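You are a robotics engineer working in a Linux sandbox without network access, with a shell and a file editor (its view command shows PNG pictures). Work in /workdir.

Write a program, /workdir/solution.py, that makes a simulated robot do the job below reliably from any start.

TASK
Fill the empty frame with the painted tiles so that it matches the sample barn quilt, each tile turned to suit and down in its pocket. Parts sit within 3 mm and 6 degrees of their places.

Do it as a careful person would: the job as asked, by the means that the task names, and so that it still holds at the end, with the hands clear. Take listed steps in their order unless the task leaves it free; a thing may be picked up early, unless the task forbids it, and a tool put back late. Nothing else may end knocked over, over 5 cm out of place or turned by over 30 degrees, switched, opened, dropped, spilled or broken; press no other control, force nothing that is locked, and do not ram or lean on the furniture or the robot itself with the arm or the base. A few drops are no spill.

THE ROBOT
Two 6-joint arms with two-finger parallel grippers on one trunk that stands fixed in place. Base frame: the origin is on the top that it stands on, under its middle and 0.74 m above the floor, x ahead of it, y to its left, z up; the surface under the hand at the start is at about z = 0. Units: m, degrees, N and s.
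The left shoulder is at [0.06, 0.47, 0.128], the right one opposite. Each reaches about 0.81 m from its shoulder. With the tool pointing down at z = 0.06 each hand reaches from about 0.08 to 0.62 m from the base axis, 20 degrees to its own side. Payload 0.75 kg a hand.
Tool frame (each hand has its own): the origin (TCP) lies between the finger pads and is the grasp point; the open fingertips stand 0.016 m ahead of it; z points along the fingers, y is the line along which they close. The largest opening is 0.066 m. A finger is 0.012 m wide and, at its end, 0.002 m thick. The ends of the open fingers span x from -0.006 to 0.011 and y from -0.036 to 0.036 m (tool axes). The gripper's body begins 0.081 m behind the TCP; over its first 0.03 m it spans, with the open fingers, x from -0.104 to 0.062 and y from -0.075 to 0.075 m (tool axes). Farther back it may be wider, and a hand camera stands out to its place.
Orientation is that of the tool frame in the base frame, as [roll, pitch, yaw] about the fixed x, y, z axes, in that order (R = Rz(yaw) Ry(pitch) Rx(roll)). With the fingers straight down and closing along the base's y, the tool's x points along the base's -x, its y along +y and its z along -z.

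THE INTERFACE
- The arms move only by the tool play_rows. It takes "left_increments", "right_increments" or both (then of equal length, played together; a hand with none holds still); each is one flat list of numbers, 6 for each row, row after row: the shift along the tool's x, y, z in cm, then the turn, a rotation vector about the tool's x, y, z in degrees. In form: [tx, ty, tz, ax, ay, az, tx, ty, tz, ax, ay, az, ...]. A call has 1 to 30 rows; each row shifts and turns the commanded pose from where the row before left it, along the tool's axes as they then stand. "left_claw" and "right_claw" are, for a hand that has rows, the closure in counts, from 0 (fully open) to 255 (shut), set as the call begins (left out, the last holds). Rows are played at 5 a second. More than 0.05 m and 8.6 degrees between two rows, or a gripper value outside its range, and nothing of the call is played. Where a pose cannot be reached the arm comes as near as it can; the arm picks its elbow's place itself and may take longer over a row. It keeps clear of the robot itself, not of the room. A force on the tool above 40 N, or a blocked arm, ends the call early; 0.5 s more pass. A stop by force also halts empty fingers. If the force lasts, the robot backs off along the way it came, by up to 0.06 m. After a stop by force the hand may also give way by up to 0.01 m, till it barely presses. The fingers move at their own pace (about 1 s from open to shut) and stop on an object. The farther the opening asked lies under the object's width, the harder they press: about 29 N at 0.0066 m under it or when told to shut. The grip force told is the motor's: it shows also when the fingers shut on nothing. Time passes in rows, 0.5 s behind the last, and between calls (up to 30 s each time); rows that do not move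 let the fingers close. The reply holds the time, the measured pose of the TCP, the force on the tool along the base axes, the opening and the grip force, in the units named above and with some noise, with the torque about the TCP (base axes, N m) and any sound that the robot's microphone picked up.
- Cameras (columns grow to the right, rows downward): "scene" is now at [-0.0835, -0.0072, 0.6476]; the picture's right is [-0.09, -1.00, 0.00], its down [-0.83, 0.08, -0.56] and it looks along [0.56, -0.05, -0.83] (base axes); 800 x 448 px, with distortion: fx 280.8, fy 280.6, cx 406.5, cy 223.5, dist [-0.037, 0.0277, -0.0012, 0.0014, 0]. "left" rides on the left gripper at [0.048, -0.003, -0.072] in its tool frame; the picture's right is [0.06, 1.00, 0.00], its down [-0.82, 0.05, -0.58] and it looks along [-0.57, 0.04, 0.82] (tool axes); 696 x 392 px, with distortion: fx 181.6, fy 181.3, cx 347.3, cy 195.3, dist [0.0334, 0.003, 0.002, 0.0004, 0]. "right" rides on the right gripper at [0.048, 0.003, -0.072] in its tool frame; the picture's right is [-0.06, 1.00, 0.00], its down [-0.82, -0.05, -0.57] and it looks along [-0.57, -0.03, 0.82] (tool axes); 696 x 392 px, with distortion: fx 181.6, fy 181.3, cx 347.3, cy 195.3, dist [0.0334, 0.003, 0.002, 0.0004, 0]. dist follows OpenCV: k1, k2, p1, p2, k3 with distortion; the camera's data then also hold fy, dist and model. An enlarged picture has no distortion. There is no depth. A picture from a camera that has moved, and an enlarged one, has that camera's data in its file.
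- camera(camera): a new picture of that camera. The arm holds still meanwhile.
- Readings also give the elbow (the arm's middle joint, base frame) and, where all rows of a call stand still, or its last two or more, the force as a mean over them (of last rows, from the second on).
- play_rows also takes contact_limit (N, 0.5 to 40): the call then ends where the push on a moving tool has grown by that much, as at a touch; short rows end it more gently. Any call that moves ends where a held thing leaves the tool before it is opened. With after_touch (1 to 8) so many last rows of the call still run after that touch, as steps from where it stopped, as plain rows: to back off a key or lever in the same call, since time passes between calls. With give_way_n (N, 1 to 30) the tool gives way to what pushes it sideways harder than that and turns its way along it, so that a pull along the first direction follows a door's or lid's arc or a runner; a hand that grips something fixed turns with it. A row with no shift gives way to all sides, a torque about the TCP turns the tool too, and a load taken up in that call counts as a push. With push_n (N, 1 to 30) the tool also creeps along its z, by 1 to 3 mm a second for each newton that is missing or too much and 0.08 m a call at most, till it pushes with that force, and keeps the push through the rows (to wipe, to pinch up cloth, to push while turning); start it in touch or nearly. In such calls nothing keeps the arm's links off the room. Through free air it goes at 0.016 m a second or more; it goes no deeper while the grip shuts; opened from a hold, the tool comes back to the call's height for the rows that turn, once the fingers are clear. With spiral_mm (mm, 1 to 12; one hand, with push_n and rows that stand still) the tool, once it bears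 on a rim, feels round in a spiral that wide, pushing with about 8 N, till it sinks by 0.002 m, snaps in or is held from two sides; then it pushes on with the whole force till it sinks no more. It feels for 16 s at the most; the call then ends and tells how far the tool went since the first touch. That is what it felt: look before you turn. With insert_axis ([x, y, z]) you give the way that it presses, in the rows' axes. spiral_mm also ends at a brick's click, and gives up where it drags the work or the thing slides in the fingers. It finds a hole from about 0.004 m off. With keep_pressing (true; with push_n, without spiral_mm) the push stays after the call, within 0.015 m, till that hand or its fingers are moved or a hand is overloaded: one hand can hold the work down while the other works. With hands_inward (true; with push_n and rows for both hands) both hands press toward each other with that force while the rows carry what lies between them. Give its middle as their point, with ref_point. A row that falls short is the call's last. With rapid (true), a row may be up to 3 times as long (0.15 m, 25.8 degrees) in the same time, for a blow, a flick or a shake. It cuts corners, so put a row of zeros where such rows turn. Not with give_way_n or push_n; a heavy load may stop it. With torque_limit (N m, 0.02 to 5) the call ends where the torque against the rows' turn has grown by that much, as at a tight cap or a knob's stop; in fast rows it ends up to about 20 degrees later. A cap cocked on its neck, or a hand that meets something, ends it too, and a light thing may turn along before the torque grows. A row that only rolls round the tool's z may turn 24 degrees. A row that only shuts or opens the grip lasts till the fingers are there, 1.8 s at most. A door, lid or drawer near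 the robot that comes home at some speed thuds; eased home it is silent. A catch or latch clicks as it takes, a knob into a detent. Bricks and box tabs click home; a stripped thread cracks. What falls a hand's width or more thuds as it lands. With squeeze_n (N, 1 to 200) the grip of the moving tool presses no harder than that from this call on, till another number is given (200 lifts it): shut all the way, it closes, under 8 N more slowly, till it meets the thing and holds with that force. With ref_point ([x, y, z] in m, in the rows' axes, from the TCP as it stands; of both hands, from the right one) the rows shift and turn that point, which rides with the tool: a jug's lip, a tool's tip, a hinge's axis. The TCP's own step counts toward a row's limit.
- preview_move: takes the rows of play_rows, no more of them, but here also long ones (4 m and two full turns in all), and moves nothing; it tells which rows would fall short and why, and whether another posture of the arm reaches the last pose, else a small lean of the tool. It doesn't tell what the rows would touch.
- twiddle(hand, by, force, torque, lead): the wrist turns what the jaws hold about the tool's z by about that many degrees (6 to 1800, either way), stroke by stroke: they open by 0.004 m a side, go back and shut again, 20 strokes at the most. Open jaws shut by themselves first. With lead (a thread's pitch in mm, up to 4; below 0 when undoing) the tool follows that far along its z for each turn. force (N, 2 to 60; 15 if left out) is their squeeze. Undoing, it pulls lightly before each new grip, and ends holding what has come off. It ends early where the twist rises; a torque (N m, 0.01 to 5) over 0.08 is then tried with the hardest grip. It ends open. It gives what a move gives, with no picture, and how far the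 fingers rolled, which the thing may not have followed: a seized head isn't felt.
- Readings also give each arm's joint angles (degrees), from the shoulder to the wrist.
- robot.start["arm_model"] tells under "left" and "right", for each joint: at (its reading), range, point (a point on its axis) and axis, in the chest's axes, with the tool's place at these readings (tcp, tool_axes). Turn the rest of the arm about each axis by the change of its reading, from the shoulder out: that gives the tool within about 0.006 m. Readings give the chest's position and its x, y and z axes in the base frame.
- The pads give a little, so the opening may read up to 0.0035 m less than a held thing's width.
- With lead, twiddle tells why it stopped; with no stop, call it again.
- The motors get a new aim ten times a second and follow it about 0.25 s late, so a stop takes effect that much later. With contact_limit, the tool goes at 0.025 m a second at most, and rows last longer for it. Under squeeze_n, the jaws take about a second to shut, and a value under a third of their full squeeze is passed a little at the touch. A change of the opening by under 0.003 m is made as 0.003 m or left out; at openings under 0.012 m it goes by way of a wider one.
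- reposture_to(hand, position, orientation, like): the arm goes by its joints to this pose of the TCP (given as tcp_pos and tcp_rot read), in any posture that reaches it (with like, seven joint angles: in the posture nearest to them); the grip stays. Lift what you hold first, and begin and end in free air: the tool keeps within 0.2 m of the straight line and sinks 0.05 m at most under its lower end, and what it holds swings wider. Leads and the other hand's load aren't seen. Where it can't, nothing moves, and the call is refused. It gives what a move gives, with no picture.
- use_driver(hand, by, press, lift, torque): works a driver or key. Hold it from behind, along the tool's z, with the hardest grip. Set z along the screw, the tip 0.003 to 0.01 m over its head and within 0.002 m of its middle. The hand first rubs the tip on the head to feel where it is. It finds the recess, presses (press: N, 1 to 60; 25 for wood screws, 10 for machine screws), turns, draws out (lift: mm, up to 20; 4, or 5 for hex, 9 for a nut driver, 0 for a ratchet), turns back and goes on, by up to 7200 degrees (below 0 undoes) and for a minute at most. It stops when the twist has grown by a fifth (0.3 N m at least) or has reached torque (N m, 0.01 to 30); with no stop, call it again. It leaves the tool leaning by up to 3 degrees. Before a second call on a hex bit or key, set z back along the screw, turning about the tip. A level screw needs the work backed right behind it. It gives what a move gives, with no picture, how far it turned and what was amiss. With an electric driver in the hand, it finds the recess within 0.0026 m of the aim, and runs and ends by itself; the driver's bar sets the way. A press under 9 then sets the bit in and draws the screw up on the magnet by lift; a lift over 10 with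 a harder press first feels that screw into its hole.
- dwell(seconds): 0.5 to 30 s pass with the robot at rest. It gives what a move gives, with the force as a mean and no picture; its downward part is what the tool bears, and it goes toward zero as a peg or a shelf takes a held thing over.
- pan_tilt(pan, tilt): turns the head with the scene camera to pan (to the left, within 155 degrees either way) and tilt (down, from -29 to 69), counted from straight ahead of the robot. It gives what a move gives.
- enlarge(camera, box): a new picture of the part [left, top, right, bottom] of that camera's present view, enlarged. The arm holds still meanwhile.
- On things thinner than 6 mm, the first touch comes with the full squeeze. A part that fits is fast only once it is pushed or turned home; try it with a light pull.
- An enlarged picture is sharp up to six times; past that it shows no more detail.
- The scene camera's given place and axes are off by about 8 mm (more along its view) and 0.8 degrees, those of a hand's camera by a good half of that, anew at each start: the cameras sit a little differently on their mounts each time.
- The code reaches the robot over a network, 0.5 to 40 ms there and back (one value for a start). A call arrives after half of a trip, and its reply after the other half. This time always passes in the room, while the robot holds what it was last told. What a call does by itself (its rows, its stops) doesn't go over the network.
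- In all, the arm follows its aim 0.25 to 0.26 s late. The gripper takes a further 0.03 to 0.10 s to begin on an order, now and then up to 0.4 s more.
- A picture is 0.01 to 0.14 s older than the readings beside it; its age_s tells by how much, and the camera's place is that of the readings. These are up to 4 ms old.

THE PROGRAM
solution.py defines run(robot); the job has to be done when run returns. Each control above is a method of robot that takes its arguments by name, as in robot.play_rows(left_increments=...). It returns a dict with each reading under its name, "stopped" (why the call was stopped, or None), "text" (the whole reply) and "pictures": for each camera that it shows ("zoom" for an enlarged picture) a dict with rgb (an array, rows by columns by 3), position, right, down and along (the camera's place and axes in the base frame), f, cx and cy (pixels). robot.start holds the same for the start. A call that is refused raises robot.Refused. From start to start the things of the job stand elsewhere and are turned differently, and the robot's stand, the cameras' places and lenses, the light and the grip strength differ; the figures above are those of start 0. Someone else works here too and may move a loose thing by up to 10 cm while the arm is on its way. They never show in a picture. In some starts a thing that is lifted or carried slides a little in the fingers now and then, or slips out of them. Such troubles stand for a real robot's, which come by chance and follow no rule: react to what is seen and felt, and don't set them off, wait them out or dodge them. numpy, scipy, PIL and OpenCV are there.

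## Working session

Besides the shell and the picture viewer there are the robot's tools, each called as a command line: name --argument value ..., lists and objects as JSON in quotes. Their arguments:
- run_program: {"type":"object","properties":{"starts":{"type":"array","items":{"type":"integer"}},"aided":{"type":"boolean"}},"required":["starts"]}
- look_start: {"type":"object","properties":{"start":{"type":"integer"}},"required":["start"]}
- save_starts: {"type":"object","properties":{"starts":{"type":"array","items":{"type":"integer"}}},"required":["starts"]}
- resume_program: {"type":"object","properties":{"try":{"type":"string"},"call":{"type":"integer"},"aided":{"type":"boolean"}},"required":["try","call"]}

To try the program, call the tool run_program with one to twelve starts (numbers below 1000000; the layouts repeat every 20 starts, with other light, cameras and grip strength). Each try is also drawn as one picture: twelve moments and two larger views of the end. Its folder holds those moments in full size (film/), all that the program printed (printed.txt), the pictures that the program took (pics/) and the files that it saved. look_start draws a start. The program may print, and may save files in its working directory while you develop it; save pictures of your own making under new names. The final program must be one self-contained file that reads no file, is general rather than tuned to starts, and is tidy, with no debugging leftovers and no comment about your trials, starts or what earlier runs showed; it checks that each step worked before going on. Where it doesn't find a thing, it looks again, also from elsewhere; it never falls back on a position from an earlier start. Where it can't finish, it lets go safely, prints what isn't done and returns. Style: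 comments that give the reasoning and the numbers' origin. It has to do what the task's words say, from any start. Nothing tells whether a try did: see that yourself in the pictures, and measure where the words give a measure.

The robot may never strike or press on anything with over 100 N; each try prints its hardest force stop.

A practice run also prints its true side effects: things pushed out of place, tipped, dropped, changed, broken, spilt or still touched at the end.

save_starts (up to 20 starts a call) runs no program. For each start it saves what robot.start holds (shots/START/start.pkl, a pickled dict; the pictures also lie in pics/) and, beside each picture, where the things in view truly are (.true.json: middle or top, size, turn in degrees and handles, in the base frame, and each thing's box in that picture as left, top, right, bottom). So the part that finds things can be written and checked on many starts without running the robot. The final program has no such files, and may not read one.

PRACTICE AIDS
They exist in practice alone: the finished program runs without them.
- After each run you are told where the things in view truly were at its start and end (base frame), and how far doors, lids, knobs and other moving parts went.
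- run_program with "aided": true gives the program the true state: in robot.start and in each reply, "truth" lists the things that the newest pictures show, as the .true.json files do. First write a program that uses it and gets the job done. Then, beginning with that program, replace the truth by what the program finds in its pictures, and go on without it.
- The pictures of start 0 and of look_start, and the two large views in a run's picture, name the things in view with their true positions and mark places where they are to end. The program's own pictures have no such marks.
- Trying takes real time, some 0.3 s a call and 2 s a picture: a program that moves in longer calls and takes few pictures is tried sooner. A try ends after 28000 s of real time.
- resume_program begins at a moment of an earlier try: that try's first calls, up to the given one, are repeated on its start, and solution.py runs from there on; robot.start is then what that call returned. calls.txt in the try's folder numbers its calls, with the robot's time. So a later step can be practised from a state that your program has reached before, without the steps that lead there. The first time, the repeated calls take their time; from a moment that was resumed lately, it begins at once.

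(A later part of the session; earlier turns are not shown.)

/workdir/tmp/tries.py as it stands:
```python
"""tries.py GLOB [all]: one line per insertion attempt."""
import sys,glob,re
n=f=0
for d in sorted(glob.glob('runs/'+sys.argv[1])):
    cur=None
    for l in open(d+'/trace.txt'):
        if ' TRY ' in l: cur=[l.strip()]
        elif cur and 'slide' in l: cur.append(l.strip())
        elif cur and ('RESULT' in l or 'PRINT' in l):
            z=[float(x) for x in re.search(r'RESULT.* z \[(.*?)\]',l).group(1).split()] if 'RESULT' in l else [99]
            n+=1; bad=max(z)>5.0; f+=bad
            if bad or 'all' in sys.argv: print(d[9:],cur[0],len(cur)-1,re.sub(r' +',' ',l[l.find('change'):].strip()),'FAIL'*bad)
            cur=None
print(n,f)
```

run_program --starts '[69,70,71,72,73,74,75,76,77,78,79,80]'

```text
start 69: the program ran to its end; ended at 791 s after 398 calls; force stops 0; side effects: none; picture: runs/017_start69/film.png
truly, at the start (base frame, m): pink and yellow tile middle [0.501, 0.154, 0.018], turned -52.0 degrees; pink and yellow tile middle [0.479, 0.019, 0.018], turned -17.0 degrees; pink and yellow tile middle [0.415, -0.217, 0.018], turned -58.0 degrees; pink and yellow tile middle [0.313, 0.331, 0.017], turned -129.0 degrees; teal and cream tile middle [0.213, 0.12, 0.018], turned -118.0 degrees; teal and cream tile middle [0.507, 0.25, 0.018], turned -149.0 degrees; teal and cream tile middle [0.219, -0.37, 0.018], turned -95.0 degrees; teal and cream tile middle [0.509, -0.42, 0.018], turned 155.0 degrees; blue and cream tile middle [0.419, -0.44, 0.018], turned -17.0 degrees; blue and cream tile middle [0.316, 0.088, 0.018], turned 12.0 degrees; blue and cream tile middle [0.225, -0.243, 0.018], turned 24.0 degrees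; blue and cream tile middle [0.182, 0.187, 0.015], turned -88.0 degrees; red and cream tile middle [0.239, 0.282, 0.018], turned -136.0 degrees; red and cream tile middle [0.3, -0.388, 0.018], turned 109.0 degrees; red and cream tile middle [0.423, -0.312, 0.018], turned -118.0 degrees; red and cream tile middle [0.49, -0.304, 0.018], turned 7.0 degrees
truly, at the end (base frame, m): pink and yellow tile middle [0.295, -0.051, 0.024], turned 180.0 degrees; pink and yellow tile middle [0.339, -0.095, 0.024], turned 0.0 degrees; pink and yellow tile middle [0.295, -0.095, 0.024], turned -90.0 degrees; pink and yellow tile middle [0.339, -0.051, 0.024], turned 90.0 degrees; teal and cream tile middle [0.339, -0.008, 0.024], turned 90.0 degrees; teal and cream tile middle [0.251, -0.051, 0.024], turned 180.0 degrees; teal and cream tile middle [0.295, -0.139, 0.024], turned -90.0 degrees; teal and cream tile middle [0.383, -0.095, 0.024], turned 0.0 degrees; blue and cream tile middle [0.338, -0.14, 0.024], turned 180.0 degrees; blue and cream tile middle [0.295, -0.007, 0.024], turned 0.0 degrees; blue and cream tile middle [0.383, -0.052, 0.024], turned -90.0 degrees; blue and cream tile middle [0.251, -0.094, 0.024], turned 90.0 degrees; red and cream tile middle [0.251, -0.007, 0.024], turned -90.0 degrees; red and cream tile middle [0.251, -0.138, 0.024], turned 0.0 degrees; red and cream tile middle [0.383, -0.139, 0.024], turned 90.0 degrees; red and cream tile middle [0.384, -0.007, 0.024], turned 180.0 degrees
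246 Looking again: the tile has shifted too far in the fingers
398 The quilt is complete.
calls 398 real 2764 cpu 49 INSERT 17 TRY 18 SETDOWN 2 INSPECT 0 survey 3

start 70: the program ran to its end; ended at 732 s after 360 calls; force stops 0; side effects: none; picture: runs/017_start70/film.png
truly, at the start (base frame, m): pink and yellow tile middle [0.286, 0.28, 0.018], turned 72.0 degrees; pink and yellow tile middle [0.318, 0.397, 0.018], turned 80.0 degrees; pink and yellow tile middle [0.267, -0.357, 0.018], turned -59.0 degrees; pink and yellow tile middle [0.473, 0.285, 0.018], turned 62.0 degrees; teal and cream tile middle [0.461, -0.076, 0.018], turned -128.0 degrees; teal and cream tile middle [0.395, 0.301, 0.018], turned -177.0 degrees; teal and cream tile middle [0.478, -0.347, 0.018], turned 116.0 degrees; teal and cream tile middle [0.178, -0.228, 0.015], turned -122.0 degrees; blue and cream tile middle [0.479, 0.066, 0.018], turned -85.0 degrees; blue and cream tile middle [0.246, 0.358, 0.018], turned -3.0 degrees; blue and cream tile middle [0.471, -0.166, 0.018], turned 169.0 degrees; blue and cream tile middle [0.447, 0.42, 0.018], turned -171.0 degrees; red and cream tile middle [0.272, 0.166, 0.018], turned -174.0 degrees; red and cream tile middle [0.366, -0.328, 0.018], turned -124.0 degrees; red and cream tile middle [0.387, -0.118, 0.018], turned -162.0 degrees; red and cream tile middle [0.391, -0.218, 0.018], turned 103.0 degrees
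truly, at the end (base frame, m): pink and yellow tile middle [0.338, 0.047, 0.024], turned 90.0 degrees; pink and yellow tile middle [0.338, 0.003, 0.024], turned 0.0 degrees; pink and yellow tile middle [0.294, 0.003, 0.024], turned -90.0 degrees; pink and yellow tile middle [0.294, 0.047, 0.024], turned 180.0 degrees; teal and cream tile middle [0.25, 0.048, 0.024], turned 180.0 degrees; teal and cream tile middle [0.338, 0.091, 0.024], turned 90.0 degrees; teal and cream tile middle [0.294, -0.041, 0.024], turned -90.0 degrees; teal and cream tile middle [0.382, 0.003, 0.024], turned 0.0 degrees; blue and cream tile middle [0.382, 0.047, 0.024], turned -90.0 degrees; blue and cream tile middle [0.25, 0.004, 0.024], turned 90.0 degrees; blue and cream tile middle [0.338, -0.041, 0.024], turned 180.0 degrees; blue and cream tile middle [0.294, 0.091, 0.024], turned -1.0 degrees; red and cream tile middle [0.382, 0.091, 0.024], turned 180.0 degrees; red and cream tile middle [0.382, -0.041, 0.024], turned 90.0 degrees; red and cream tile middle [0.25, 0.092, 0.024], turned -90.0 degrees; red and cream tile middle [0.25, -0.041, 0.024], turned 0.0 degrees
360 The quilt is complete.
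calls 360 real 2606 cpu 38 INSERT 16 TRY 17 SETDOWN 1 INSPECT 0 survey 2

start 71: the program ran to its end; ended at 795 s after 389 calls; force stops 0; side effects: none; picture: runs/017_start71/film.png
truly, at the start (base frame, m): pink and yellow tile middle [0.504, 0.281, 0.018], turned 31.0 degrees; pink and yellow tile middle [0.492, 0.014, 0.018], turned -78.0 degrees; pink and yellow tile middle [0.479, 0.082, 0.018], turned 30.0 degrees; pink and yellow tile middle [0.364, 0.101, 0.018], turned 138.0 degrees; teal and cream tile middle [0.177, -0.152, 0.014], turned 100.0 degrees; teal and cream tile middle [0.385, 0.245, 0.018], turned -56.0 degrees; teal and cream tile middle [0.227, -0.245, 0.018], turned -44.0 degrees; teal and cream tile middle [0.313, -0.434, 0.018], turned -125.0 degrees; blue and cream tile middle [0.505, -0.415, 0.018], turned 28.0 degrees; blue and cream tile middle [0.47, -0.12, 0.018], turned 106.0 degrees; blue and cream tile middle [0.302, -0.316, 0.018], turned -177.0 degrees; blue and cream tile middle [0.229, 0.154, 0.018], turned 78.0 degrees; red and cream tile middle [0.336, 0.176, 0.018], turned -53.0 degrees; red and cream tile middle [0.416, -0.436, 0.018], turned -166.0 degrees; red and cream tile middle [0.351, -0.234, 0.018], turned 168.0 degrees; red and cream tile middle [0.232, -0.402, 0.018], turned -26.0 degrees
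truly, at the end (base frame, m): pink and yellow tile middle [0.338, -0.055, 0.024], turned 90.0 degrees; pink and yellow tile middle [0.295, -0.098, 0.024], turned -90.0 degrees; pink and yellow tile middle [0.338, -0.098, 0.024], turned 0.0 degrees; pink and yellow tile middle [0.294, -0.055, 0.024], turned -180.0 degrees; teal and cream tile middle [0.294, -0.143, 0.024], turned -90.0 degrees; teal and cream tile middle [0.338, -0.011, 0.024], turned 90.0 degrees; teal and cream tile middle [0.382, -0.098, 0.024], turned 0.0 degrees; teal and cream tile middle [0.25, -0.055, 0.024], turned -180.0 degrees; blue and cream tile middle [0.382, -0.055, 0.024], turned -90.0 degrees; blue and cream tile middle [0.25, -0.098, 0.024], turned 90.0 degrees; blue and cream tile middle [0.338, -0.143, 0.024], turned -180.0 degrees; blue and cream tile middle [0.294, -0.011, 0.024], turned 0.0 degrees; red and cream tile middle [0.249, -0.01, 0.024], turned -90.0 degrees; red and cream tile middle [0.25, -0.143, 0.024], turned 0.0 degrees; red and cream tile middle [0.382, -0.142, 0.024], turned 90.0 degrees; red and cream tile middle [0.382, -0.01, 0.024], turned -180.0 degrees
276 Looking again: the right arm would meet a joint's limit
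389 The quilt is complete.
calls 389 real 2781 cpu 50 INSERT 16 TRY 16 SETDOWN 2 INSPECT 0 survey 3

start 72: the program ran to its end; ended at 1335 s after 648 calls; force stops 0; side effects: none; picture: runs/017_start72/film.png
truly, at the start (base frame, m): pink and yellow tile middle [0.346, 0.115, 0.018], turned 11.0 degrees; pink and yellow tile middle [0.261, 0.278, 0.018], turned -32.0 degrees; pink and yellow tile middle [0.179, -0.225, 0.015], turned 139.0 degrees; pink and yellow tile middle [0.451, 0.331, 0.016], turned -90.0 degrees; teal and cream tile middle [0.523, 0.215, 0.015], turned -93.0 degrees; teal and cream tile middle [0.196, 0.093, 0.018], turned -6.0 degrees; teal and cream tile middle [0.489, -0.249, 0.018], turned 69.0 degrees; teal and cream tile middle [0.348, -0.275, 0.018], turned -89.0 degrees; blue and cream tile middle [0.487, -0.033, 0.018], turned 52.0 degrees; blue and cream tile middle [0.419, 0.259, 0.018], turned 67.0 degrees; blue and cream tile middle [0.51, -0.345, 0.018], turned 47.0 degrees; blue and cream tile middle [0.507, 0.144, 0.018], turned -27.0 degrees; red and cream tile middle [0.368, 0.192, 0.018], turned -58.0 degrees; red and cream tile middle [0.222, -0.388, 0.018], turned 101.0 degrees; red and cream tile middle [0.449, -0.431, 0.018], turned -115.0 degrees; red and cream tile middle [0.259, -0.31, 0.018], turned 81.0 degrees
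truly, at the end (base frame, m): pink and yellow tile middle [0.336, -0.09, 0.024], turned 0.0 degrees; pink and yellow tile middle [0.293, -0.046, 0.024], turned 180.0 degrees; pink and yellow tile middle [0.292, -0.09, 0.024], turned -90.0 degrees; pink and yellow tile middle [0.337, -0.046, 0.024], turned 90.0 degrees; teal and cream tile middle [0.248, -0.045, 0.024], turned 180.0 degrees; teal and cream tile middle [0.337, -0.002, 0.024], turned 90.0 degrees; teal and cream tile middle [0.292, -0.134, 0.024], turned -90.0 degrees; teal and cream tile middle [0.38, -0.09, 0.024], turned 0.0 degrees; blue and cream tile middle [0.248, -0.089, 0.024], turned 90.0 degrees; blue and cream tile middle [0.293, -0.002, 0.024], turned 0.0 degrees; blue and cream tile middle [0.38, -0.047, 0.024], turned -90.0 degrees; blue and cream tile middle [0.336, -0.134, 0.024], turned 180.0 degrees; red and cream tile middle [0.381, -0.003, 0.024], turned 180.0 degrees; red and cream tile middle [0.248, -0.133, 0.024], turned 0.0 degrees; red and cream tile middle [0.38, -0.135, 0.024], turned 90.0 degrees; red and cream tile middle [0.248, -0.001, 0.024], turned -90.0 degrees
128 Looking again: the tile has shifted too far in the fingers
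172 Looking again: the tile has shifted too far in the fingers
188 Looking again: the red tile is not where it was
234 Looking again: the tile has shifted too far in the fingers
515 Looking again: the tile does not go into its pocket
648 The quilt is complete.
calls 648 real 4278 cpu 89 INSERT 20 TRY 31 SETDOWN 8 INSPECT 1 survey 7

start 73: the program ran to its end; ended at 771 s after 379 calls; force stops 0; side effects: none; picture: runs/017_start73/film.png
truly, at the start (base frame, m): pink and yellow tile middle [0.363, 0.348, 0.018], turned 172.0 degrees; pink and yellow tile middle [0.182, 0.379, 0.015], turned 153.0 degrees; pink and yellow tile middle [0.345, -0.296, 0.018], turned -19.0 degrees; pink and yellow tile middle [0.508, 0.223, 0.018], turned -148.0 degrees; teal and cream tile middle [0.438, 0.207, 0.018], turned 158.0 degrees; teal and cream tile middle [0.46, 0.337, 0.018], turned -56.0 degrees; teal and cream tile middle [0.282, -0.218, 0.018], turned 88.0 degrees; teal and cream tile middle [0.506, -0.302, 0.018], turned 130.0 degrees; blue and cream tile middle [0.203, -0.258, 0.018], turned -147.0 degrees; blue and cream tile middle [0.178, 0.187, 0.015], turned 129.0 degrees; blue and cream tile middle [0.48, -0.034, 0.018], turned -111.0 degrees; blue and cream tile middle [0.251, 0.113, 0.018], turned 92.0 degrees; red and cream tile middle [0.479, 0.048, 0.018], turned -9.0 degrees; red and cream tile middle [0.351, -0.188, 0.018], turned 7.0 degrees; red and cream tile middle [0.28, -0.424, 0.018], turned -114.0 degrees; red and cream tile middle [0.229, -0.341, 0.018], turned -94.0 degrees
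truly, at the end (base frame, m): pink and yellow tile middle [0.338, -0.002, 0.024], turned 90.0 degrees; pink and yellow tile middle [0.294, -0.046, 0.024], turned -90.0 degrees; pink and yellow tile middle [0.338, -0.046, 0.024], turned 0.0 degrees; pink and yellow tile middle [0.294, -0.002, 0.024], turned 180.0 degrees; teal and cream tile middle [0.25, -0.002, 0.024], turned 180.0 degrees; teal and cream tile middle [0.339, 0.041, 0.024], turned 89.0 degrees; teal and cream tile middle [0.382, -0.046, 0.024], turned 0.0 degrees; teal and cream tile middle [0.294, -0.09, 0.024], turned -90.0 degrees; blue and cream tile middle [0.338, -0.09, 0.024], turned 180.0 degrees; blue and cream tile middle [0.295, 0.042, 0.024], turned 0.0 degrees; blue and cream tile middle [0.383, -0.003, 0.024], turned -90.0 degrees; blue and cream tile middle [0.25, -0.045, 0.024], turned 90.0 degrees; red and cream tile middle [0.251, 0.042, 0.024], turned -90.0 degrees; red and cream tile middle [0.382, -0.09, 0.024], turned 90.0 degrees; red and cream tile middle [0.25, -0.09, 0.024], turned 0.0 degrees; red and cream tile middle [0.383, 0.041, 0.024], turned 180.0 degrees
328 Looking again: the left arm stopped: stopped in row 7 (left hand): the held thing left the tool; the commanded pose is now the measured one
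379 The quilt is complete.
calls 379 real 2625 cpu 44 INSERT 17 TRY 16 SETDOWN 2 INSPECT 0 survey 3

start 74: the program ran to its end; ended at 774 s after 383 calls; force stops 0; side effects: none; picture: runs/017_start74/film.png
truly, at the start (base frame, m): pink and yellow tile middle [0.341, 0.388, 0.018], turned -56.0 degrees; pink and yellow tile middle [0.331, 0.297, 0.018], turned -85.0 degrees; pink and yellow tile middle [0.47, -0.04, 0.018], turned -33.0 degrees; pink and yellow tile middle [0.196, 0.24, 0.018], turned -13.0 degrees; teal and cream tile middle [0.177, 0.1, 0.014], turned 177.0 degrees; teal and cream tile middle [0.47, 0.401, 0.018], turned 55.0 degrees; teal and cream tile middle [0.509, -0.19, 0.018], turned 146.0 degrees; teal and cream tile middle [0.304, -0.382, 0.016], turned 157.0 degrees; blue and cream tile middle [0.345, -0.293, 0.018], turned -101.0 degrees; blue and cream tile middle [0.483, 0.119, 0.018], turned 151.0 degrees; blue and cream tile middle [0.391, -0.129, 0.018], turned -157.0 degrees; blue and cream tile middle [0.47, 0.274, 0.018], turned -155.0 degrees; red and cream tile middle [0.406, 0.303, 0.018], turned -74.0 degrees; red and cream tile middle [0.501, -0.311, 0.018], turned -59.0 degrees; red and cream tile middle [0.194, -0.287, 0.018], turned -10.0 degrees; red and cream tile middle [0.25, -0.219, 0.018], turned -144.0 degrees
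truly, at the end (base frame, m): pink and yellow tile middle [0.339, 0.048, 0.024], turned 90.0 degrees; pink and yellow tile middle [0.295, 0.005, 0.024], turned -90.0 degrees; pink and yellow tile middle [0.339, 0.004, 0.024], turned 0.0 degrees; pink and yellow tile middle [0.295, 0.048, 0.024], turned 180.0 degrees; teal and cream tile middle [0.251, 0.049, 0.024], turned 180.0 degrees; teal and cream tile middle [0.34, 0.092, 0.024], turned 90.0 degrees; teal and cream tile middle [0.294, -0.039, 0.024], turned -90.0 degrees; teal and cream tile middle [0.383, 0.004, 0.024], turned 0.0 degrees; blue and cream tile middle [0.339, -0.039, 0.024], turned 180.0 degrees; blue and cream tile middle [0.295, 0.092, 0.024], turned -1.0 degrees; blue and cream tile middle [0.251, 0.005, 0.024], turned 90.0 degrees; blue and cream tile middle [0.383, 0.048, 0.024], turned -90.0 degrees; red and cream tile middle [0.383, 0.092, 0.024], turned 180.0 degrees; red and cream tile middle [0.251, -0.04, 0.024], turned 0.0 degrees; red and cream tile middle [0.252, 0.093, 0.024], turned -90.0 degrees; red and cream tile middle [0.383, -0.04, 0.024], turned 90.0 degrees
383 The quilt is complete.
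calls 383 real 2721 cpu 37 INSERT 16 TRY 17 SETDOWN 2 INSPECT 0 survey 2

start 75: the program ran to its end; ended at 822 s after 391 calls; force stops 0; side effects: none; picture: runs/017_start75/film.png
truly, at the start (base frame, m): pink and yellow tile middle [0.51, 0.323, 0.018], turned 178.0 degrees; pink and yellow tile middle [0.355, 0.322, 0.018], turned 74.0 degrees; pink and yellow tile middle [0.466, 0.051, 0.018], turned -75.0 degrees; pink and yellow tile middle [0.525, 0.192, 0.015], turned -97.0 degrees; teal and cream tile middle [0.487, -0.07, 0.018], turned 123.0 degrees; teal and cream tile middle [0.45, 0.197, 0.018], turned 74.0 degrees; teal and cream tile middle [0.284, -0.392, 0.018], turned 57.0 degrees; teal and cream tile middle [0.408, -0.488, 0.015], turned -9.0 degrees; blue and cream tile middle [0.361, -0.235, 0.018], turned -78.0 degrees; blue and cream tile middle [0.343, 0.073, 0.018], turned -157.0 degrees; blue and cream tile middle [0.463, -0.412, 0.018], turned -32.0 degrees; blue and cream tile middle [0.442, 0.315, 0.018], turned 155.0 degrees; red and cream tile middle [0.194, 0.216, 0.018], turned 75.0 degrees; red and cream tile middle [0.202, -0.365, 0.018], turned 107.0 degrees; red and cream tile middle [0.395, -0.423, 0.018], turned -164.0 degrees; red and cream tile middle [0.295, -0.284, 0.018], turned -1.0 degrees
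truly, at the end (base frame, m): pink and yellow tile middle [0.295, -0.052, 0.024], turned 179.0 degrees; pink and yellow tile middle [0.339, -0.052, 0.024], turned 89.0 degrees; pink and yellow tile middle [0.339, -0.096, 0.024], turned -1.0 degrees; pink and yellow tile middle [0.295, -0.096, 0.024], turned -91.0 degrees; teal and cream tile middle [0.251, -0.052, 0.024], turned 179.0 degrees; teal and cream tile middle [0.339, -0.009, 0.024], turned 89.0 degrees; teal and cream tile middle [0.383, -0.097, 0.024], turned -1.0 degrees; teal and cream tile middle [0.294, -0.14, 0.024], turned -91.0 degrees; blue and cream tile middle [0.383, -0.053, 0.024], turned -91.0 degrees; blue and cream tile middle [0.251, -0.095, 0.024], turned 89.0 degrees; blue and cream tile middle [0.338, -0.141, 0.024], turned 179.0 degrees; blue and cream tile middle [0.296, -0.008, 0.024], turned -1.0 degrees; red and cream tile middle [0.384, -0.009, 0.024], turned 179.0 degrees; red and cream tile middle [0.251, -0.008, 0.024], turned -90.0 degrees; red and cream tile middle [0.25, -0.14, 0.024], turned -1.0 degrees; red and cream tile middle [0.382, -0.141, 0.024], turned 89.0 degrees
391 The quilt is complete.
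calls 391 real 2820 cpu 42 INSERT 16 TRY 16 SETDOWN 3 INSPECT 0 survey 2

start 76: the program ran to its end; ended at 881 s after 424 calls; force stops 0; side effects: none; picture: runs/017_start76/film.png
truly, at the start (base frame, m): pink and yellow tile middle [0.408, 0.387, 0.015], turned -138.0 degrees; pink and yellow tile middle [0.358, 0.2, 0.018], turned -98.0 degrees; pink and yellow tile middle [0.477, -0.029, 0.018], turned -5.0 degrees; pink and yellow tile middle [0.52, 0.201, 0.016], turned -123.0 degrees; teal and cream tile middle [0.179, 0.177, 0.015], turned -9.0 degrees; teal and cream tile middle [0.483, 0.36, 0.018], turned 67.0 degrees; teal and cream tile middle [0.355, -0.328, 0.018], turned 60.0 degrees; teal and cream tile middle [0.186, -0.279, 0.016], turned -171.0 degrees; blue and cream tile middle [0.492, -0.438, 0.015], turned -147.0 degrees; blue and cream tile middle [0.178, 0.265, 0.015], turned -140.0 degrees; blue and cream tile middle [0.337, -0.422, 0.018], turned 48.0 degrees; blue and cream tile middle [0.341, 0.28, 0.018], turned -176.0 degrees; red and cream tile middle [0.432, 0.201, 0.018], turned 113.0 degrees; red and cream tile middle [0.419, -0.437, 0.015], turned -161.0 degrees; red and cream tile middle [0.467, -0.258, 0.018], turned -101.0 degrees; red and cream tile middle [0.261, -0.358, 0.018], turned 178.0 degrees
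truly, at the end (base frame, m): pink and yellow tile middle [0.294, -0.002, 0.024], turned -180.0 degrees; pink and yellow tile middle [0.337, -0.002, 0.024], turned 90.0 degrees; pink and yellow tile middle [0.338, -0.046, 0.024], turned 0.0 degrees; pink and yellow tile middle [0.295, -0.046, 0.024], turned -90.0 degrees; teal and cream tile middle [0.249, -0.003, 0.024], turned -180.0 degrees; teal and cream tile middle [0.337, 0.042, 0.024], turned 90.0 degrees; teal and cream tile middle [0.294, -0.09, 0.024], turned -90.0 degrees; teal and cream tile middle [0.382, -0.045, 0.024], turned 0.0 degrees; blue and cream tile middle [0.25, -0.046, 0.024], turned 90.0 degrees; blue and cream tile middle [0.294, 0.042, 0.024], turned 0.0 degrees; blue and cream tile middle [0.339, -0.09, 0.024], turned -180.0 degrees; blue and cream tile middle [0.382, -0.002, 0.024], turned -90.0 degrees; red and cream tile middle [0.381, 0.042, 0.024], turned -180.0 degrees; red and cream tile middle [0.25, -0.091, 0.024], turned 0.0 degrees; red and cream tile middle [0.249, 0.042, 0.024], turned -90.0 degrees; red and cream tile middle [0.382, -0.09, 0.024], turned 90.0 degrees
103 Looking again: the tile does not go into its pocket
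424 The quilt is complete.
calls 424 real 3024 cpu 52 INSERT 17 TRY 20 SETDOWN 2 INSPECT 0 survey 3

start 77: the program ran to its end; ended at 942 s after 458 calls; force stops 0; side effects: none; picture: runs/017_start77/film.png
truly, at the start (base frame, m): pink and yellow tile middle [0.52, 0.234, 0.016], turned 0.0 degrees; pink and yellow tile middle [0.207, 0.064, 0.018], turned 176.0 degrees; pink and yellow tile middle [0.508, -0.357, 0.018], turned -133.0 degrees; pink and yellow tile middle [0.184, 0.187, 0.016], turned 56.0 degrees; teal and cream tile middle [0.377, 0.334, 0.016], turned -40.0 degrees; teal and cream tile middle [0.336, 0.1, 0.018], turned -90.0 degrees; teal and cream tile middle [0.278, -0.404, 0.018], turned 114.0 degrees; teal and cream tile middle [0.364, -0.352, 0.018], turned -11.0 degrees; blue and cream tile middle [0.487, -0.115, 0.018], turned -86.0 degrees; blue and cream tile middle [0.415, 0.257, 0.018], turned -67.0 degrees; blue and cream tile middle [0.202, -0.225, 0.018], turned -141.0 degrees; blue and cream tile middle [0.46, 0.014, 0.018], turned 145.0 degrees; red and cream tile middle [0.266, 0.232, 0.018], turned 163.0 degrees; red and cream tile middle [0.473, -0.186, 0.018], turned -151.0 degrees; red and cream tile middle [0.516, -0.283, 0.017], turned -74.0 degrees; red and cream tile middle [0.379, -0.214, 0.018], turned -98.0 degrees
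truly, at the end (base frame, m): pink and yellow tile middle [0.338, -0.052, 0.024], turned 90.0 degrees; pink and yellow tile middle [0.339, -0.096, 0.024], turned 0.0 degrees; pink and yellow tile middle [0.295, -0.096, 0.024], turned -90.0 degrees; pink and yellow tile middle [0.294, -0.052, 0.024], turned -180.0 degrees; teal and cream tile middle [0.338, -0.008, 0.024], turned 90.0 degrees; teal and cream tile middle [0.25, -0.052, 0.024], turned -180.0 degrees; teal and cream tile middle [0.382, -0.095, 0.024], turned 0.0 degrees; teal and cream tile middle [0.295, -0.14, 0.024], turned -90.0 degrees; blue and cream tile middle [0.382, -0.051, 0.024], turned -90.0 degrees; blue and cream tile middle [0.294, -0.008, 0.024], turned 0.0 degrees; blue and cream tile middle [0.339, -0.14, 0.024], turned -180.0 degrees; blue and cream tile middle [0.25, -0.096, 0.024], turned 90.0 degrees; red and cream tile middle [0.382, -0.008, 0.024], turned -180.0 degrees; red and cream tile middle [0.25, -0.008, 0.024], turned -90.0 degrees; red and cream tile middle [0.25, -0.14, 0.024], turned 0.0 degrees; red and cream tile middle [0.382, -0.14, 0.024], turned 90.0 degrees
180 Looking again: the pink tile is not where it was
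401 Looking again: the tile does not go into its pocket
458 The quilt is complete.
calls 458 real 3296 cpu 58 INSERT 17 TRY 22 SETDOWN 3 INSPECT 0 survey 4

start 78: the program ran to its end; ended at 763 s after 370 calls; force stops 0; side effects: none; picture: runs/017_start78/film.png
truly, at the start (base frame, m): pink and yellow tile middle [0.414, 0.287, 0.018], turned -120.0 degrees; pink and yellow tile middle [0.204, 0.201, 0.018], turned 29.0 degrees; pink and yellow tile middle [0.415, -0.371, 0.018], turned 73.0 degrees; pink and yellow tile middle [0.482, 0.064, 0.018], turned 33.0 degrees; teal and cream tile middle [0.3, 0.433, 0.016], turned -100.0 degrees; teal and cream tile middle [0.483, 0.238, 0.018], turned 69.0 degrees; teal and cream tile middle [0.423, -0.243, 0.018], turned -145.0 degrees; teal and cream tile middle [0.355, -0.15, 0.018], turned -113.0 degrees; blue and cream tile middle [0.5, -0.295, 0.018], turned 116.0 degrees; blue and cream tile middle [0.495, 0.318, 0.018], turned -100.0 degrees; blue and cream tile middle [0.22, -0.311, 0.018], turned -103.0 degrees; blue and cream tile middle [0.212, 0.3, 0.018], turned 91.0 degrees; red and cream tile middle [0.392, 0.201, 0.018], turned 105.0 degrees; red and cream tile middle [0.177, -0.221, 0.015], turned -121.0 degrees; red and cream tile middle [0.262, -0.209, 0.018], turned -66.0 degrees; red and cream tile middle [0.334, -0.31, 0.018], turned -31.0 degrees
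truly, at the end (base frame, m): pink and yellow tile middle [0.294, 0.048, 0.024], turned 180.0 degrees; pink and yellow tile middle [0.337, 0.048, 0.024], turned 90.0 degrees; pink and yellow tile middle [0.294, 0.004, 0.024], turned -90.0 degrees; pink and yellow tile middle [0.337, 0.004, 0.024], turned 0.0 degrees; teal and cream tile middle [0.25, 0.048, 0.024], turned 180.0 degrees; teal and cream tile middle [0.338, 0.092, 0.024], turned 90.0 degrees; teal and cream tile middle [0.293, -0.04, 0.024], turned -90.0 degrees; teal and cream tile middle [0.382, 0.004, 0.024], turned 0.0 degrees; blue and cream tile middle [0.249, 0.005, 0.024], turned 90.0 degrees; blue and cream tile middle [0.294, 0.093, 0.024], turned 0.0 degrees; blue and cream tile middle [0.338, -0.04, 0.024], turned 180.0 degrees; blue and cream tile middle [0.382, 0.048, 0.024], turned -90.0 degrees; red and cream tile middle [0.382, 0.092, 0.024], turned -180.0 degrees; red and cream tile middle [0.249, -0.04, 0.024], turned 0.0 degrees; red and cream tile middle [0.25, 0.092, 0.024], turned -91.0 degrees; red and cream tile middle [0.382, -0.04, 0.024], turned 90.0 degrees
339 Looking again: the red tile is not where it was
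370 The quilt is complete.
calls 370 real 2668 cpu 45 INSERT 16 TRY 16 SETDOWN 1 INSPECT 0 survey 3

start 79: the program ran to its end; ended at 745 s after 363 calls; force stops 0; side effects: none; picture: runs/017_start79/film.png
truly, at the start (base frame, m): pink and yellow tile middle [0.282, 0.272, 0.018], turned 38.0 degrees; pink and yellow tile middle [0.211, 0.158, 0.018], turned 7.0 degrees; pink and yellow tile middle [0.441, -0.441, 0.018], turned -118.0 degrees; pink and yellow tile middle [0.486, -0.152, 0.018], turned -28.0 degrees; teal and cream tile middle [0.315, 0.115, 0.018], turned -161.0 degrees; teal and cream tile middle [0.476, 0.028, 0.018], turned 5.0 degrees; teal and cream tile middle [0.495, -0.22, 0.018], turned -96.0 degrees; teal and cream tile middle [0.196, -0.34, 0.018], turned -50.0 degrees; blue and cream tile middle [0.204, -0.229, 0.018], turned 116.0 degrees; blue and cream tile middle [0.187, 0.233, 0.017], turned 162.0 degrees; blue and cream tile middle [0.381, -0.328, 0.018], turned -59.0 degrees; blue and cream tile middle [0.185, 0.078, 0.016], turned -178.0 degrees; red and cream tile middle [0.478, 0.172, 0.018], turned 59.0 degrees; red and cream tile middle [0.49, -0.319, 0.018], turned 106.0 degrees; red and cream tile middle [0.221, -0.417, 0.018], turned 89.0 degrees; red and cream tile middle [0.422, -0.239, 0.018], turned -177.0 degrees
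truly, at the end (base frame, m): pink and yellow tile middle [0.34, -0.051, 0.024], turned 90.0 degrees; pink and yellow tile middle [0.296, -0.051, 0.024], turned -180.0 degrees; pink and yellow tile middle [0.296, -0.095, 0.024], turned -90.0 degrees; pink and yellow tile middle [0.34, -0.095, 0.024], turned 0.0 degrees; teal and cream tile middle [0.339, -0.007, 0.024], turned 90.0 degrees; teal and cream tile middle [0.252, -0.051, 0.024], turned -180.0 degrees; teal and cream tile middle [0.384, -0.095, 0.024], turned 0.0 degrees; teal and cream tile middle [0.296, -0.139, 0.024], turned -90.0 degrees; blue and cream tile middle [0.252, -0.094, 0.024], turned 90.0 degrees; blue and cream tile middle [0.296, -0.007, 0.024], turned 0.0 degrees; blue and cream tile middle [0.384, -0.051, 0.024], turned -90.0 degrees; blue and cream tile middle [0.34, -0.139, 0.024], turned -180.0 degrees; red and cream tile middle [0.252, -0.007, 0.024], turned -90.0 degrees; red and cream tile middle [0.252, -0.139, 0.024], turned 0.0 degrees; red and cream tile middle [0.384, -0.139, 0.024], turned 90.0 degrees; red and cream tile middle [0.384, -0.007, 0.024], turned 180.0 degrees
118 Looking again: the tile has shifted too far in the fingers
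170 Looking again: the pink tile is not where it was
363 The quilt is complete.
calls 363 real 2651 cpu 56 INSERT 17 TRY 16 SETDOWN 1 INSPECT 0 survey 4

start 80: the program ran to its end; ended at 924 s after 454 calls; force stops 0; side effects: none; picture: runs/017_start80/film.png
truly, at the start (base frame, m): pink and yellow tile middle [0.281, 0.244, 0.018], turned -145.0 degrees; pink and yellow tile middle [0.524, 0.286, 0.015], turned 60.0 degrees; pink and yellow tile middle [0.493, -0.071, 0.018], turned 133.0 degrees; pink and yellow tile middle [0.22, 0.109, 0.018], turned 107.0 degrees; teal and cream tile middle [0.367, 0.231, 0.018], turned -87.0 degrees; teal and cream tile middle [0.412, 0.072, 0.018], turned -69.0 degrees; teal and cream tile middle [0.213, -0.309, 0.018], turned 128.0 degrees; teal and cream tile middle [0.363, -0.338, 0.018], turned -42.0 degrees; blue and cream tile middle [0.519, -0.325, 0.016], turned 172.0 degrees; blue and cream tile middle [0.502, 0.095, 0.018], turned -73.0 degrees; blue and cream tile middle [0.326, -0.215, 0.018], turned -95.0 degrees; blue and cream tile middle [0.295, 0.127, 0.018], turned -24.0 degrees; red and cream tile middle [0.45, 0.331, 0.017], turned -163.0 degrees; red and cream tile middle [0.479, -0.425, 0.018], turned -176.0 degrees; red and cream tile middle [0.181, -0.225, 0.015], turned -119.0 degrees; red and cream tile middle [0.454, -0.144, 0.018], turned 0.0 degrees
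truly, at the end (base frame, m): pink and yellow tile middle [0.293, -0.052, 0.024], turned 180.0 degrees; pink and yellow tile middle [0.338, -0.096, 0.024], turned 0.0 degrees; pink and yellow tile middle [0.294, -0.096, 0.024], turned -90.0 degrees; pink and yellow tile middle [0.338, -0.052, 0.024], turned 90.0 degrees; teal and cream tile middle [0.338, -0.008, 0.024], turned 90.0 degrees; teal and cream tile middle [0.25, -0.052, 0.024], turned 180.0 degrees; teal and cream tile middle [0.382, -0.096, 0.024], turned 0.0 degrees; teal and cream tile middle [0.293, -0.14, 0.024], turned -90.0 degrees; blue and cream tile middle [0.382, -0.052, 0.024], turned -90.0 degrees; blue and cream tile middle [0.249, -0.095, 0.024], turned 90.0 degrees; blue and cream tile middle [0.338, -0.14, 0.024], turned 180.0 degrees; blue and cream tile middle [0.294, -0.008, 0.024], turned 0.0 degrees; red and cream tile middle [0.25, -0.007, 0.024], turned -90.0 degrees; red and cream tile middle [0.381, -0.14, 0.024], turned 90.0 degrees; red and cream tile middle [0.382, -0.009, 0.024], turned 179.0 degrees; red and cream tile middle [0.249, -0.14, 0.024], turned 0.0 degrees
284 Looking again: the teal tile is not where it was
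379 Looking again: the tile does not go into its pocket
454 The quilt is complete.
calls 454 real 3147 cpu 57 INSERT 17 TRY 20 SETDOWN 4 INSPECT 0 survey 4
```

```bash
cd /workdir; ls runs/017_start72; python tmp/tries.py '017_*' | tail -60; grep -l "leant\|out of reach" runs/017_*/calls.txt runs/017_*/trace.txt
```

```text
calls.txt
film
film.png
log.pkl
pics
printed.txt
solution.py
trace.txt
start69 229 TRY (2, 1) left close x el 70 tilt 17 1 6 change [-0. 0. -0.2 0.1 5.6 0. ] RESULT gap [0.7 2. ] far [ 0.5 -0.6] z [0. 1.3 5.3 6.6] yaw -0.1 FAIL
start69 238 TRY (2, 1) left close x el 62 tilt 12 1.5 5 change [ 0.2 0.1 -0.4 0.2 7.2 -0.1] RESULT gap [0.9 1.9] far [ 0.3 -0.4] z [0.3 1.5 6.6 7.8] yaw -0.1 FAIL
start69 338 TRY (3, 1) left close x el 75 tilt 17 1 6 change [-0.1 0.1 0.1 0.5 4.5 0.1] RESULT gap [0.7 1.6] far [ 0.5 -0.4] z [-0.5 0.9 4. 5.3] yaw -0.2 FAIL
start70 317 TRY (3, 2) left close x el 77 tilt 6 1 5 change [-0.5 0.1 -0.4 0.4 9.8 0. ] RESULT gap [ 1.5 -2.3] far [-0.6 3.6] z [7.1 8.2 1.6 2.7] yaw 0.0 FAIL
start72 105 TRY (0, 3) right close x el 86 tilt 4 1 5 change [-0.7 -0.1 -0.7 -0.8 4.7 0.4] RESULT gap [0.4 1.3] far [ 0.8 -0.2] z [1.4 1.9 5.7 6.2] yaw -0.2 FAIL
start72 113 TRY (0, 3) right close x el 86 tilt 2 1.5 4 change [-0.7 -0.1 -0.7 -0.4 5.9 0.2] RESULT gap [0.2 3.3] far [ 0.9 -1.9] z [2.3 2.9 7.5 8.2] yaw -0.0 FAIL
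start72 120 TRY (0, 3) right close x el 81 tilt 4 1 5 change [-0.3 -0. -0.4 -0.2 2.4 0.1] RESULT gap [0.4 0.6] far [0.8 0.5] z [2.8 3.7 5.6 6.5] yaw -0.2 FAIL
start72 151 TRY (0, 3) right close y el 84 tilt 4 1 6 change [-0.3 -0. -0.7 0.8 1.3 -0.3] RESULT gap [0.2 1.8] far [ 0.7 -0.7] z [4.7 4.8 6.2 6.4] yaw 0.2 FAIL
start72 160 TRY (0, 3) right close y el 84 tilt 2 1.5 9 change [-2.6 -0.1 -1.7 -0.9 19.7 0.8] RESULT gap [-3.6 0.2] far [ 7.5 -0.2] z [12.7 0.1 13.2 0.6] yaw -1.4 FAIL
start72 218 TRY (0, 3) right close x el 86 tilt 4 1 6 change [-0.7 -0.1 -0.9 -0.9 5.7 0.1] RESULT gap [0.1 1.4] far [ 1. -0.2] z [0.6 1.1 5.6 6.1] yaw -0.2 FAIL
start72 227 TRY (0, 3) right close x el 87 tilt 2 1.5 4 change [-0.7 -0.1 -1. -0.5 6.9 0.1] RESULT gap [0.2 1.4] far [ 1. -0.1] z [0.7 1.4 6.6 7.3] yaw -0.2 FAIL
start72 257 TRY (0, 3) right close y el 84 tilt 4 1 6 change [-0.6 -0.1 -1.4 -0.5 0.8 0.2] RESULT gap [0.5 4.2] far [ 0.5 -3.2] z [6.5 6.9 7.6 8. ] yaw -0.0 FAIL
start72 266 TRY (0, 3) right close y el 84 tilt 2 1.5 4 change [-0.3 0.1 -0.8 1.8 1. -0.4] RESULT gap [0.3 3.6] far [ 0.4 -2.2] z [4.8 5.1 7.5 7.8] yaw 0.4 FAIL
start72 273 TRY (0, 3) right close y el 84 tilt 4 1 4 change [-0.1 0. -0.6 0.8 0.7 0.1] RESULT gap [0. 3.] far [ 0.9 -1.8] z [5.9 6.3 7.8 8.1] yaw 0.1 FAIL
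start72 385 TRY (1, 3) right close y el 98 tilt 7 1 7 change [ 0.1 -0. -0.2 -0.2 0.3 -0. ] RESULT gap [-0.3 -0.4] far [1.2 1.6] z [3.1 4. 4.4 5.3] yaw -0.2 FAIL
start72 485 TRY (3, 0) right close y el 74 tilt 13 1 5 change [-0.5 0.1 -1. 0.6 5.9 -0.1] RESULT gap [ 3.9 -1.3] far [-2.4 2.2] z [2.6 7.8 3.5 8.7] yaw -0.2 FAIL
start72 493 TRY (3, 0) right close y el 74 tilt 12 1.5 4 change [-0.3 0.1 -0.4 0.1 2.8 -0.3] RESULT gap [ 4.2 -0.4] far [-3. 1.4] z [4.9 8. 6.4 9.6] yaw -0.0 FAIL
start72 500 TRY (3, 0) right close y el 69 tilt 6 1 5 change [-0.2 0.1 -0.4 0. 2.2 -0.2] RESULT gap [3.3 0.1] far [-2.2 1. ] z [5.3 8. 6.8 9.5] yaw 0.1 FAIL
start72 508 TRY (3, 0) right close y el 68 tilt 4 2 5 change [-0.2 0.1 -0.2 0.2 2. -0.1] RESULT gap [4.9 0.2] far [-3.8 0.9] z [ 5.8 8.5 7.3 10. ] yaw 0.1 FAIL
start72 557 TRY (3, 1) left close x el 77 tilt 17 1 9 change [ 0.4 0.2 -1.8 0.2 -8.5 -0.3] RESULT gap [-0.1 -1.6] far [0.9 2.8] z [7. 8.2 2.5 3.8] yaw 0.1 FAIL
start73 150 TRY (1, 1) left close x el 65 tilt 9 1 5 change [ 0. 0.1 0.2 0.1 -3.5 0. ] RESULT gap [0.1 0.9] far [1. 0.3] z [0.5 1.6 4.1 5.1] yaw -0.1 FAIL
start74 81 TRY (0, 2) right close x el 64 tilt 16 1 8 change [-0.1 -0. 0.1 0.3 -0.1 0.1] RESULT gap [0.5 1.2] far [ 0.5 -0.2] z [2.8 4.1 3.9 5.1] yaw 0.0 FAIL
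start74 101 TRY (0, 3) right close x el 61 tilt 4 1 5 change [-0.1 -0.1 -0. -0.1 -0.1 0. ] RESULT gap [0.4 1. ] far [ 0.8 -0.1] z [4.6 5.5 5.7 6.6] yaw -0.2 FAIL
start74 220 TRY (2, 0) left close y el 100 tilt 16 1 6 change [ 0.1 0. -0.1 0.3 -0.3 0.1] RESULT gap [0.8 0.8] far [0.3 0.2] z [3.6 4.6 4.8 5.7] yaw -0.1 FAIL
start76 62 TRY (0, 1) right close x el 61 tilt 16 1 7 change [-0.7 -0.1 -0.4 0.4 7.2 -0.5] RESULT gap [-0.5 1.3] far [1.2 0.2] z [5.8 6.4 2.2 2.8] yaw 0.4 FAIL
start76 72 TRY (0, 1) right close x el 58 tilt 13 1.5 9 change [-0.4 -0. -0.3 -0.1 3.5 -0.1] RESULT gap [-5.4 -0.1] far [6.4 1.1] z [11.4 12. 10.8 11.5] yaw 0.0 FAIL
start76 84 TRY (0, 1) right close x el 67 tilt 21 1 6 change [ 0.1 0. -0.2 -0.1 0.2 -0.1] RESULT gap [0.3 0.6] far [0.7 0.5] z [4.5 5.7 5.7 6.9] yaw 0.0 FAIL
start76 93 TRY (0, 1) right close x el 71 tilt 23 2 8 change [-0. -0. 0.1 -0. 0.1 -0.1] RESULT gap [-0.1 1.8] far [ 1.1 -0.7] z [4.4 5.5 5.9 6.9] yaw 0.2 FAIL
start77 58 TRY (0, 0) left close x el 60 tilt 13 1 5 change [-0.1 0. 0.1 0.1 0.2 -0. ] RESULT gap [-0.7 1.8] far [ 1.6 -0.7] z [4.5 5.3 6. 6.8] yaw -0.1 FAIL
start77 66 TRY (0, 0) left close x el 60 tilt 12 1.5 4 change [-0.1 0. 0.1 0.2 0. -0.1] RESULT gap [-0.1 1.8] far [ 1.1 -0.8] z [3.9 4.7 5.4 6.2] yaw 0.0 FAIL
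start77 363 TRY (3, 2) left close x el 58 tilt 16 1 7 change [-0.6 0.1 -0.2 0.7 5.5 -0.1] RESULT gap [-1.2 2.6] far [ 2.5 -1.8] z [10.4 10.9 8.4 8.9] yaw -0.4 FAIL
start77 373 TRY (3, 2) left close x el 49 tilt 12 1.5 6 change [ 0.2 0.1 -0.2 0.5 0.1 -0.1] RESULT gap [1.1 2.1] far [ 0. -1.1] z [4.3 5.1 5.6 6.4] yaw -0.1 FAIL
start77 382 TRY (3, 2) left close x el 59 tilt 18 1 6 change [ 0.2 0.1 -0. 0.1 -0. -0.2] RESULT gap [0.9 2.5] far [ 0.2 -1.5] z [4.5 5.5 5.9 6.9] yaw -0.1 FAIL
start77 391 TRY (3, 2) left close x el 59 tilt 18 2 8 change [ 0.1 0.1 -0.2 0.2 0.9 -0.2] RESULT gap [0.6 2.2] far [ 0.5 -1.3] z [4.7 5.6 5.6 6.6] yaw -0.1 FAIL
start80 337 TRY (3, 1) left close x el 75 tilt 16 1 8 change [ 0. 0. -0. -0. -0.4 -0. ] RESULT gap [0.2 1.3] far [ 0.7 -0.2] z [4.3 5.4 5.4 6.5] yaw 0.1 FAIL
start80 348 TRY (3, 1) left close x el 69 tilt 12 1.5 8 change [ 0.1 0.1 -0.2 0.7 -0.3 0.1] RESULT gap [1.1 1.4] far [ 0.3 -0.7] z [5. 6.7 6.2 7.8] yaw -0.5 FAIL
start80 359 TRY (3, 1) left close x el 69 tilt 12 1 8 change [ 0.1 0.2 -0.5 2.2 -1.1 0.4] RESULT gap [1.7 1.2] far [-0.2 -0.6] z [4.9 7.8 5.4 8.3] yaw -0.6 FAIL
start80 370 TRY (3, 1) left close x el 69 tilt 12 2 7 change [ 0.1 0.1 -0.6 1.6 -0.3 0. ] RESULT gap [ 0.8 -0.1] far [0.4 1. ] z [5. 7.1 5.9 8. ] yaw -0.1 FAIL
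225 38
```

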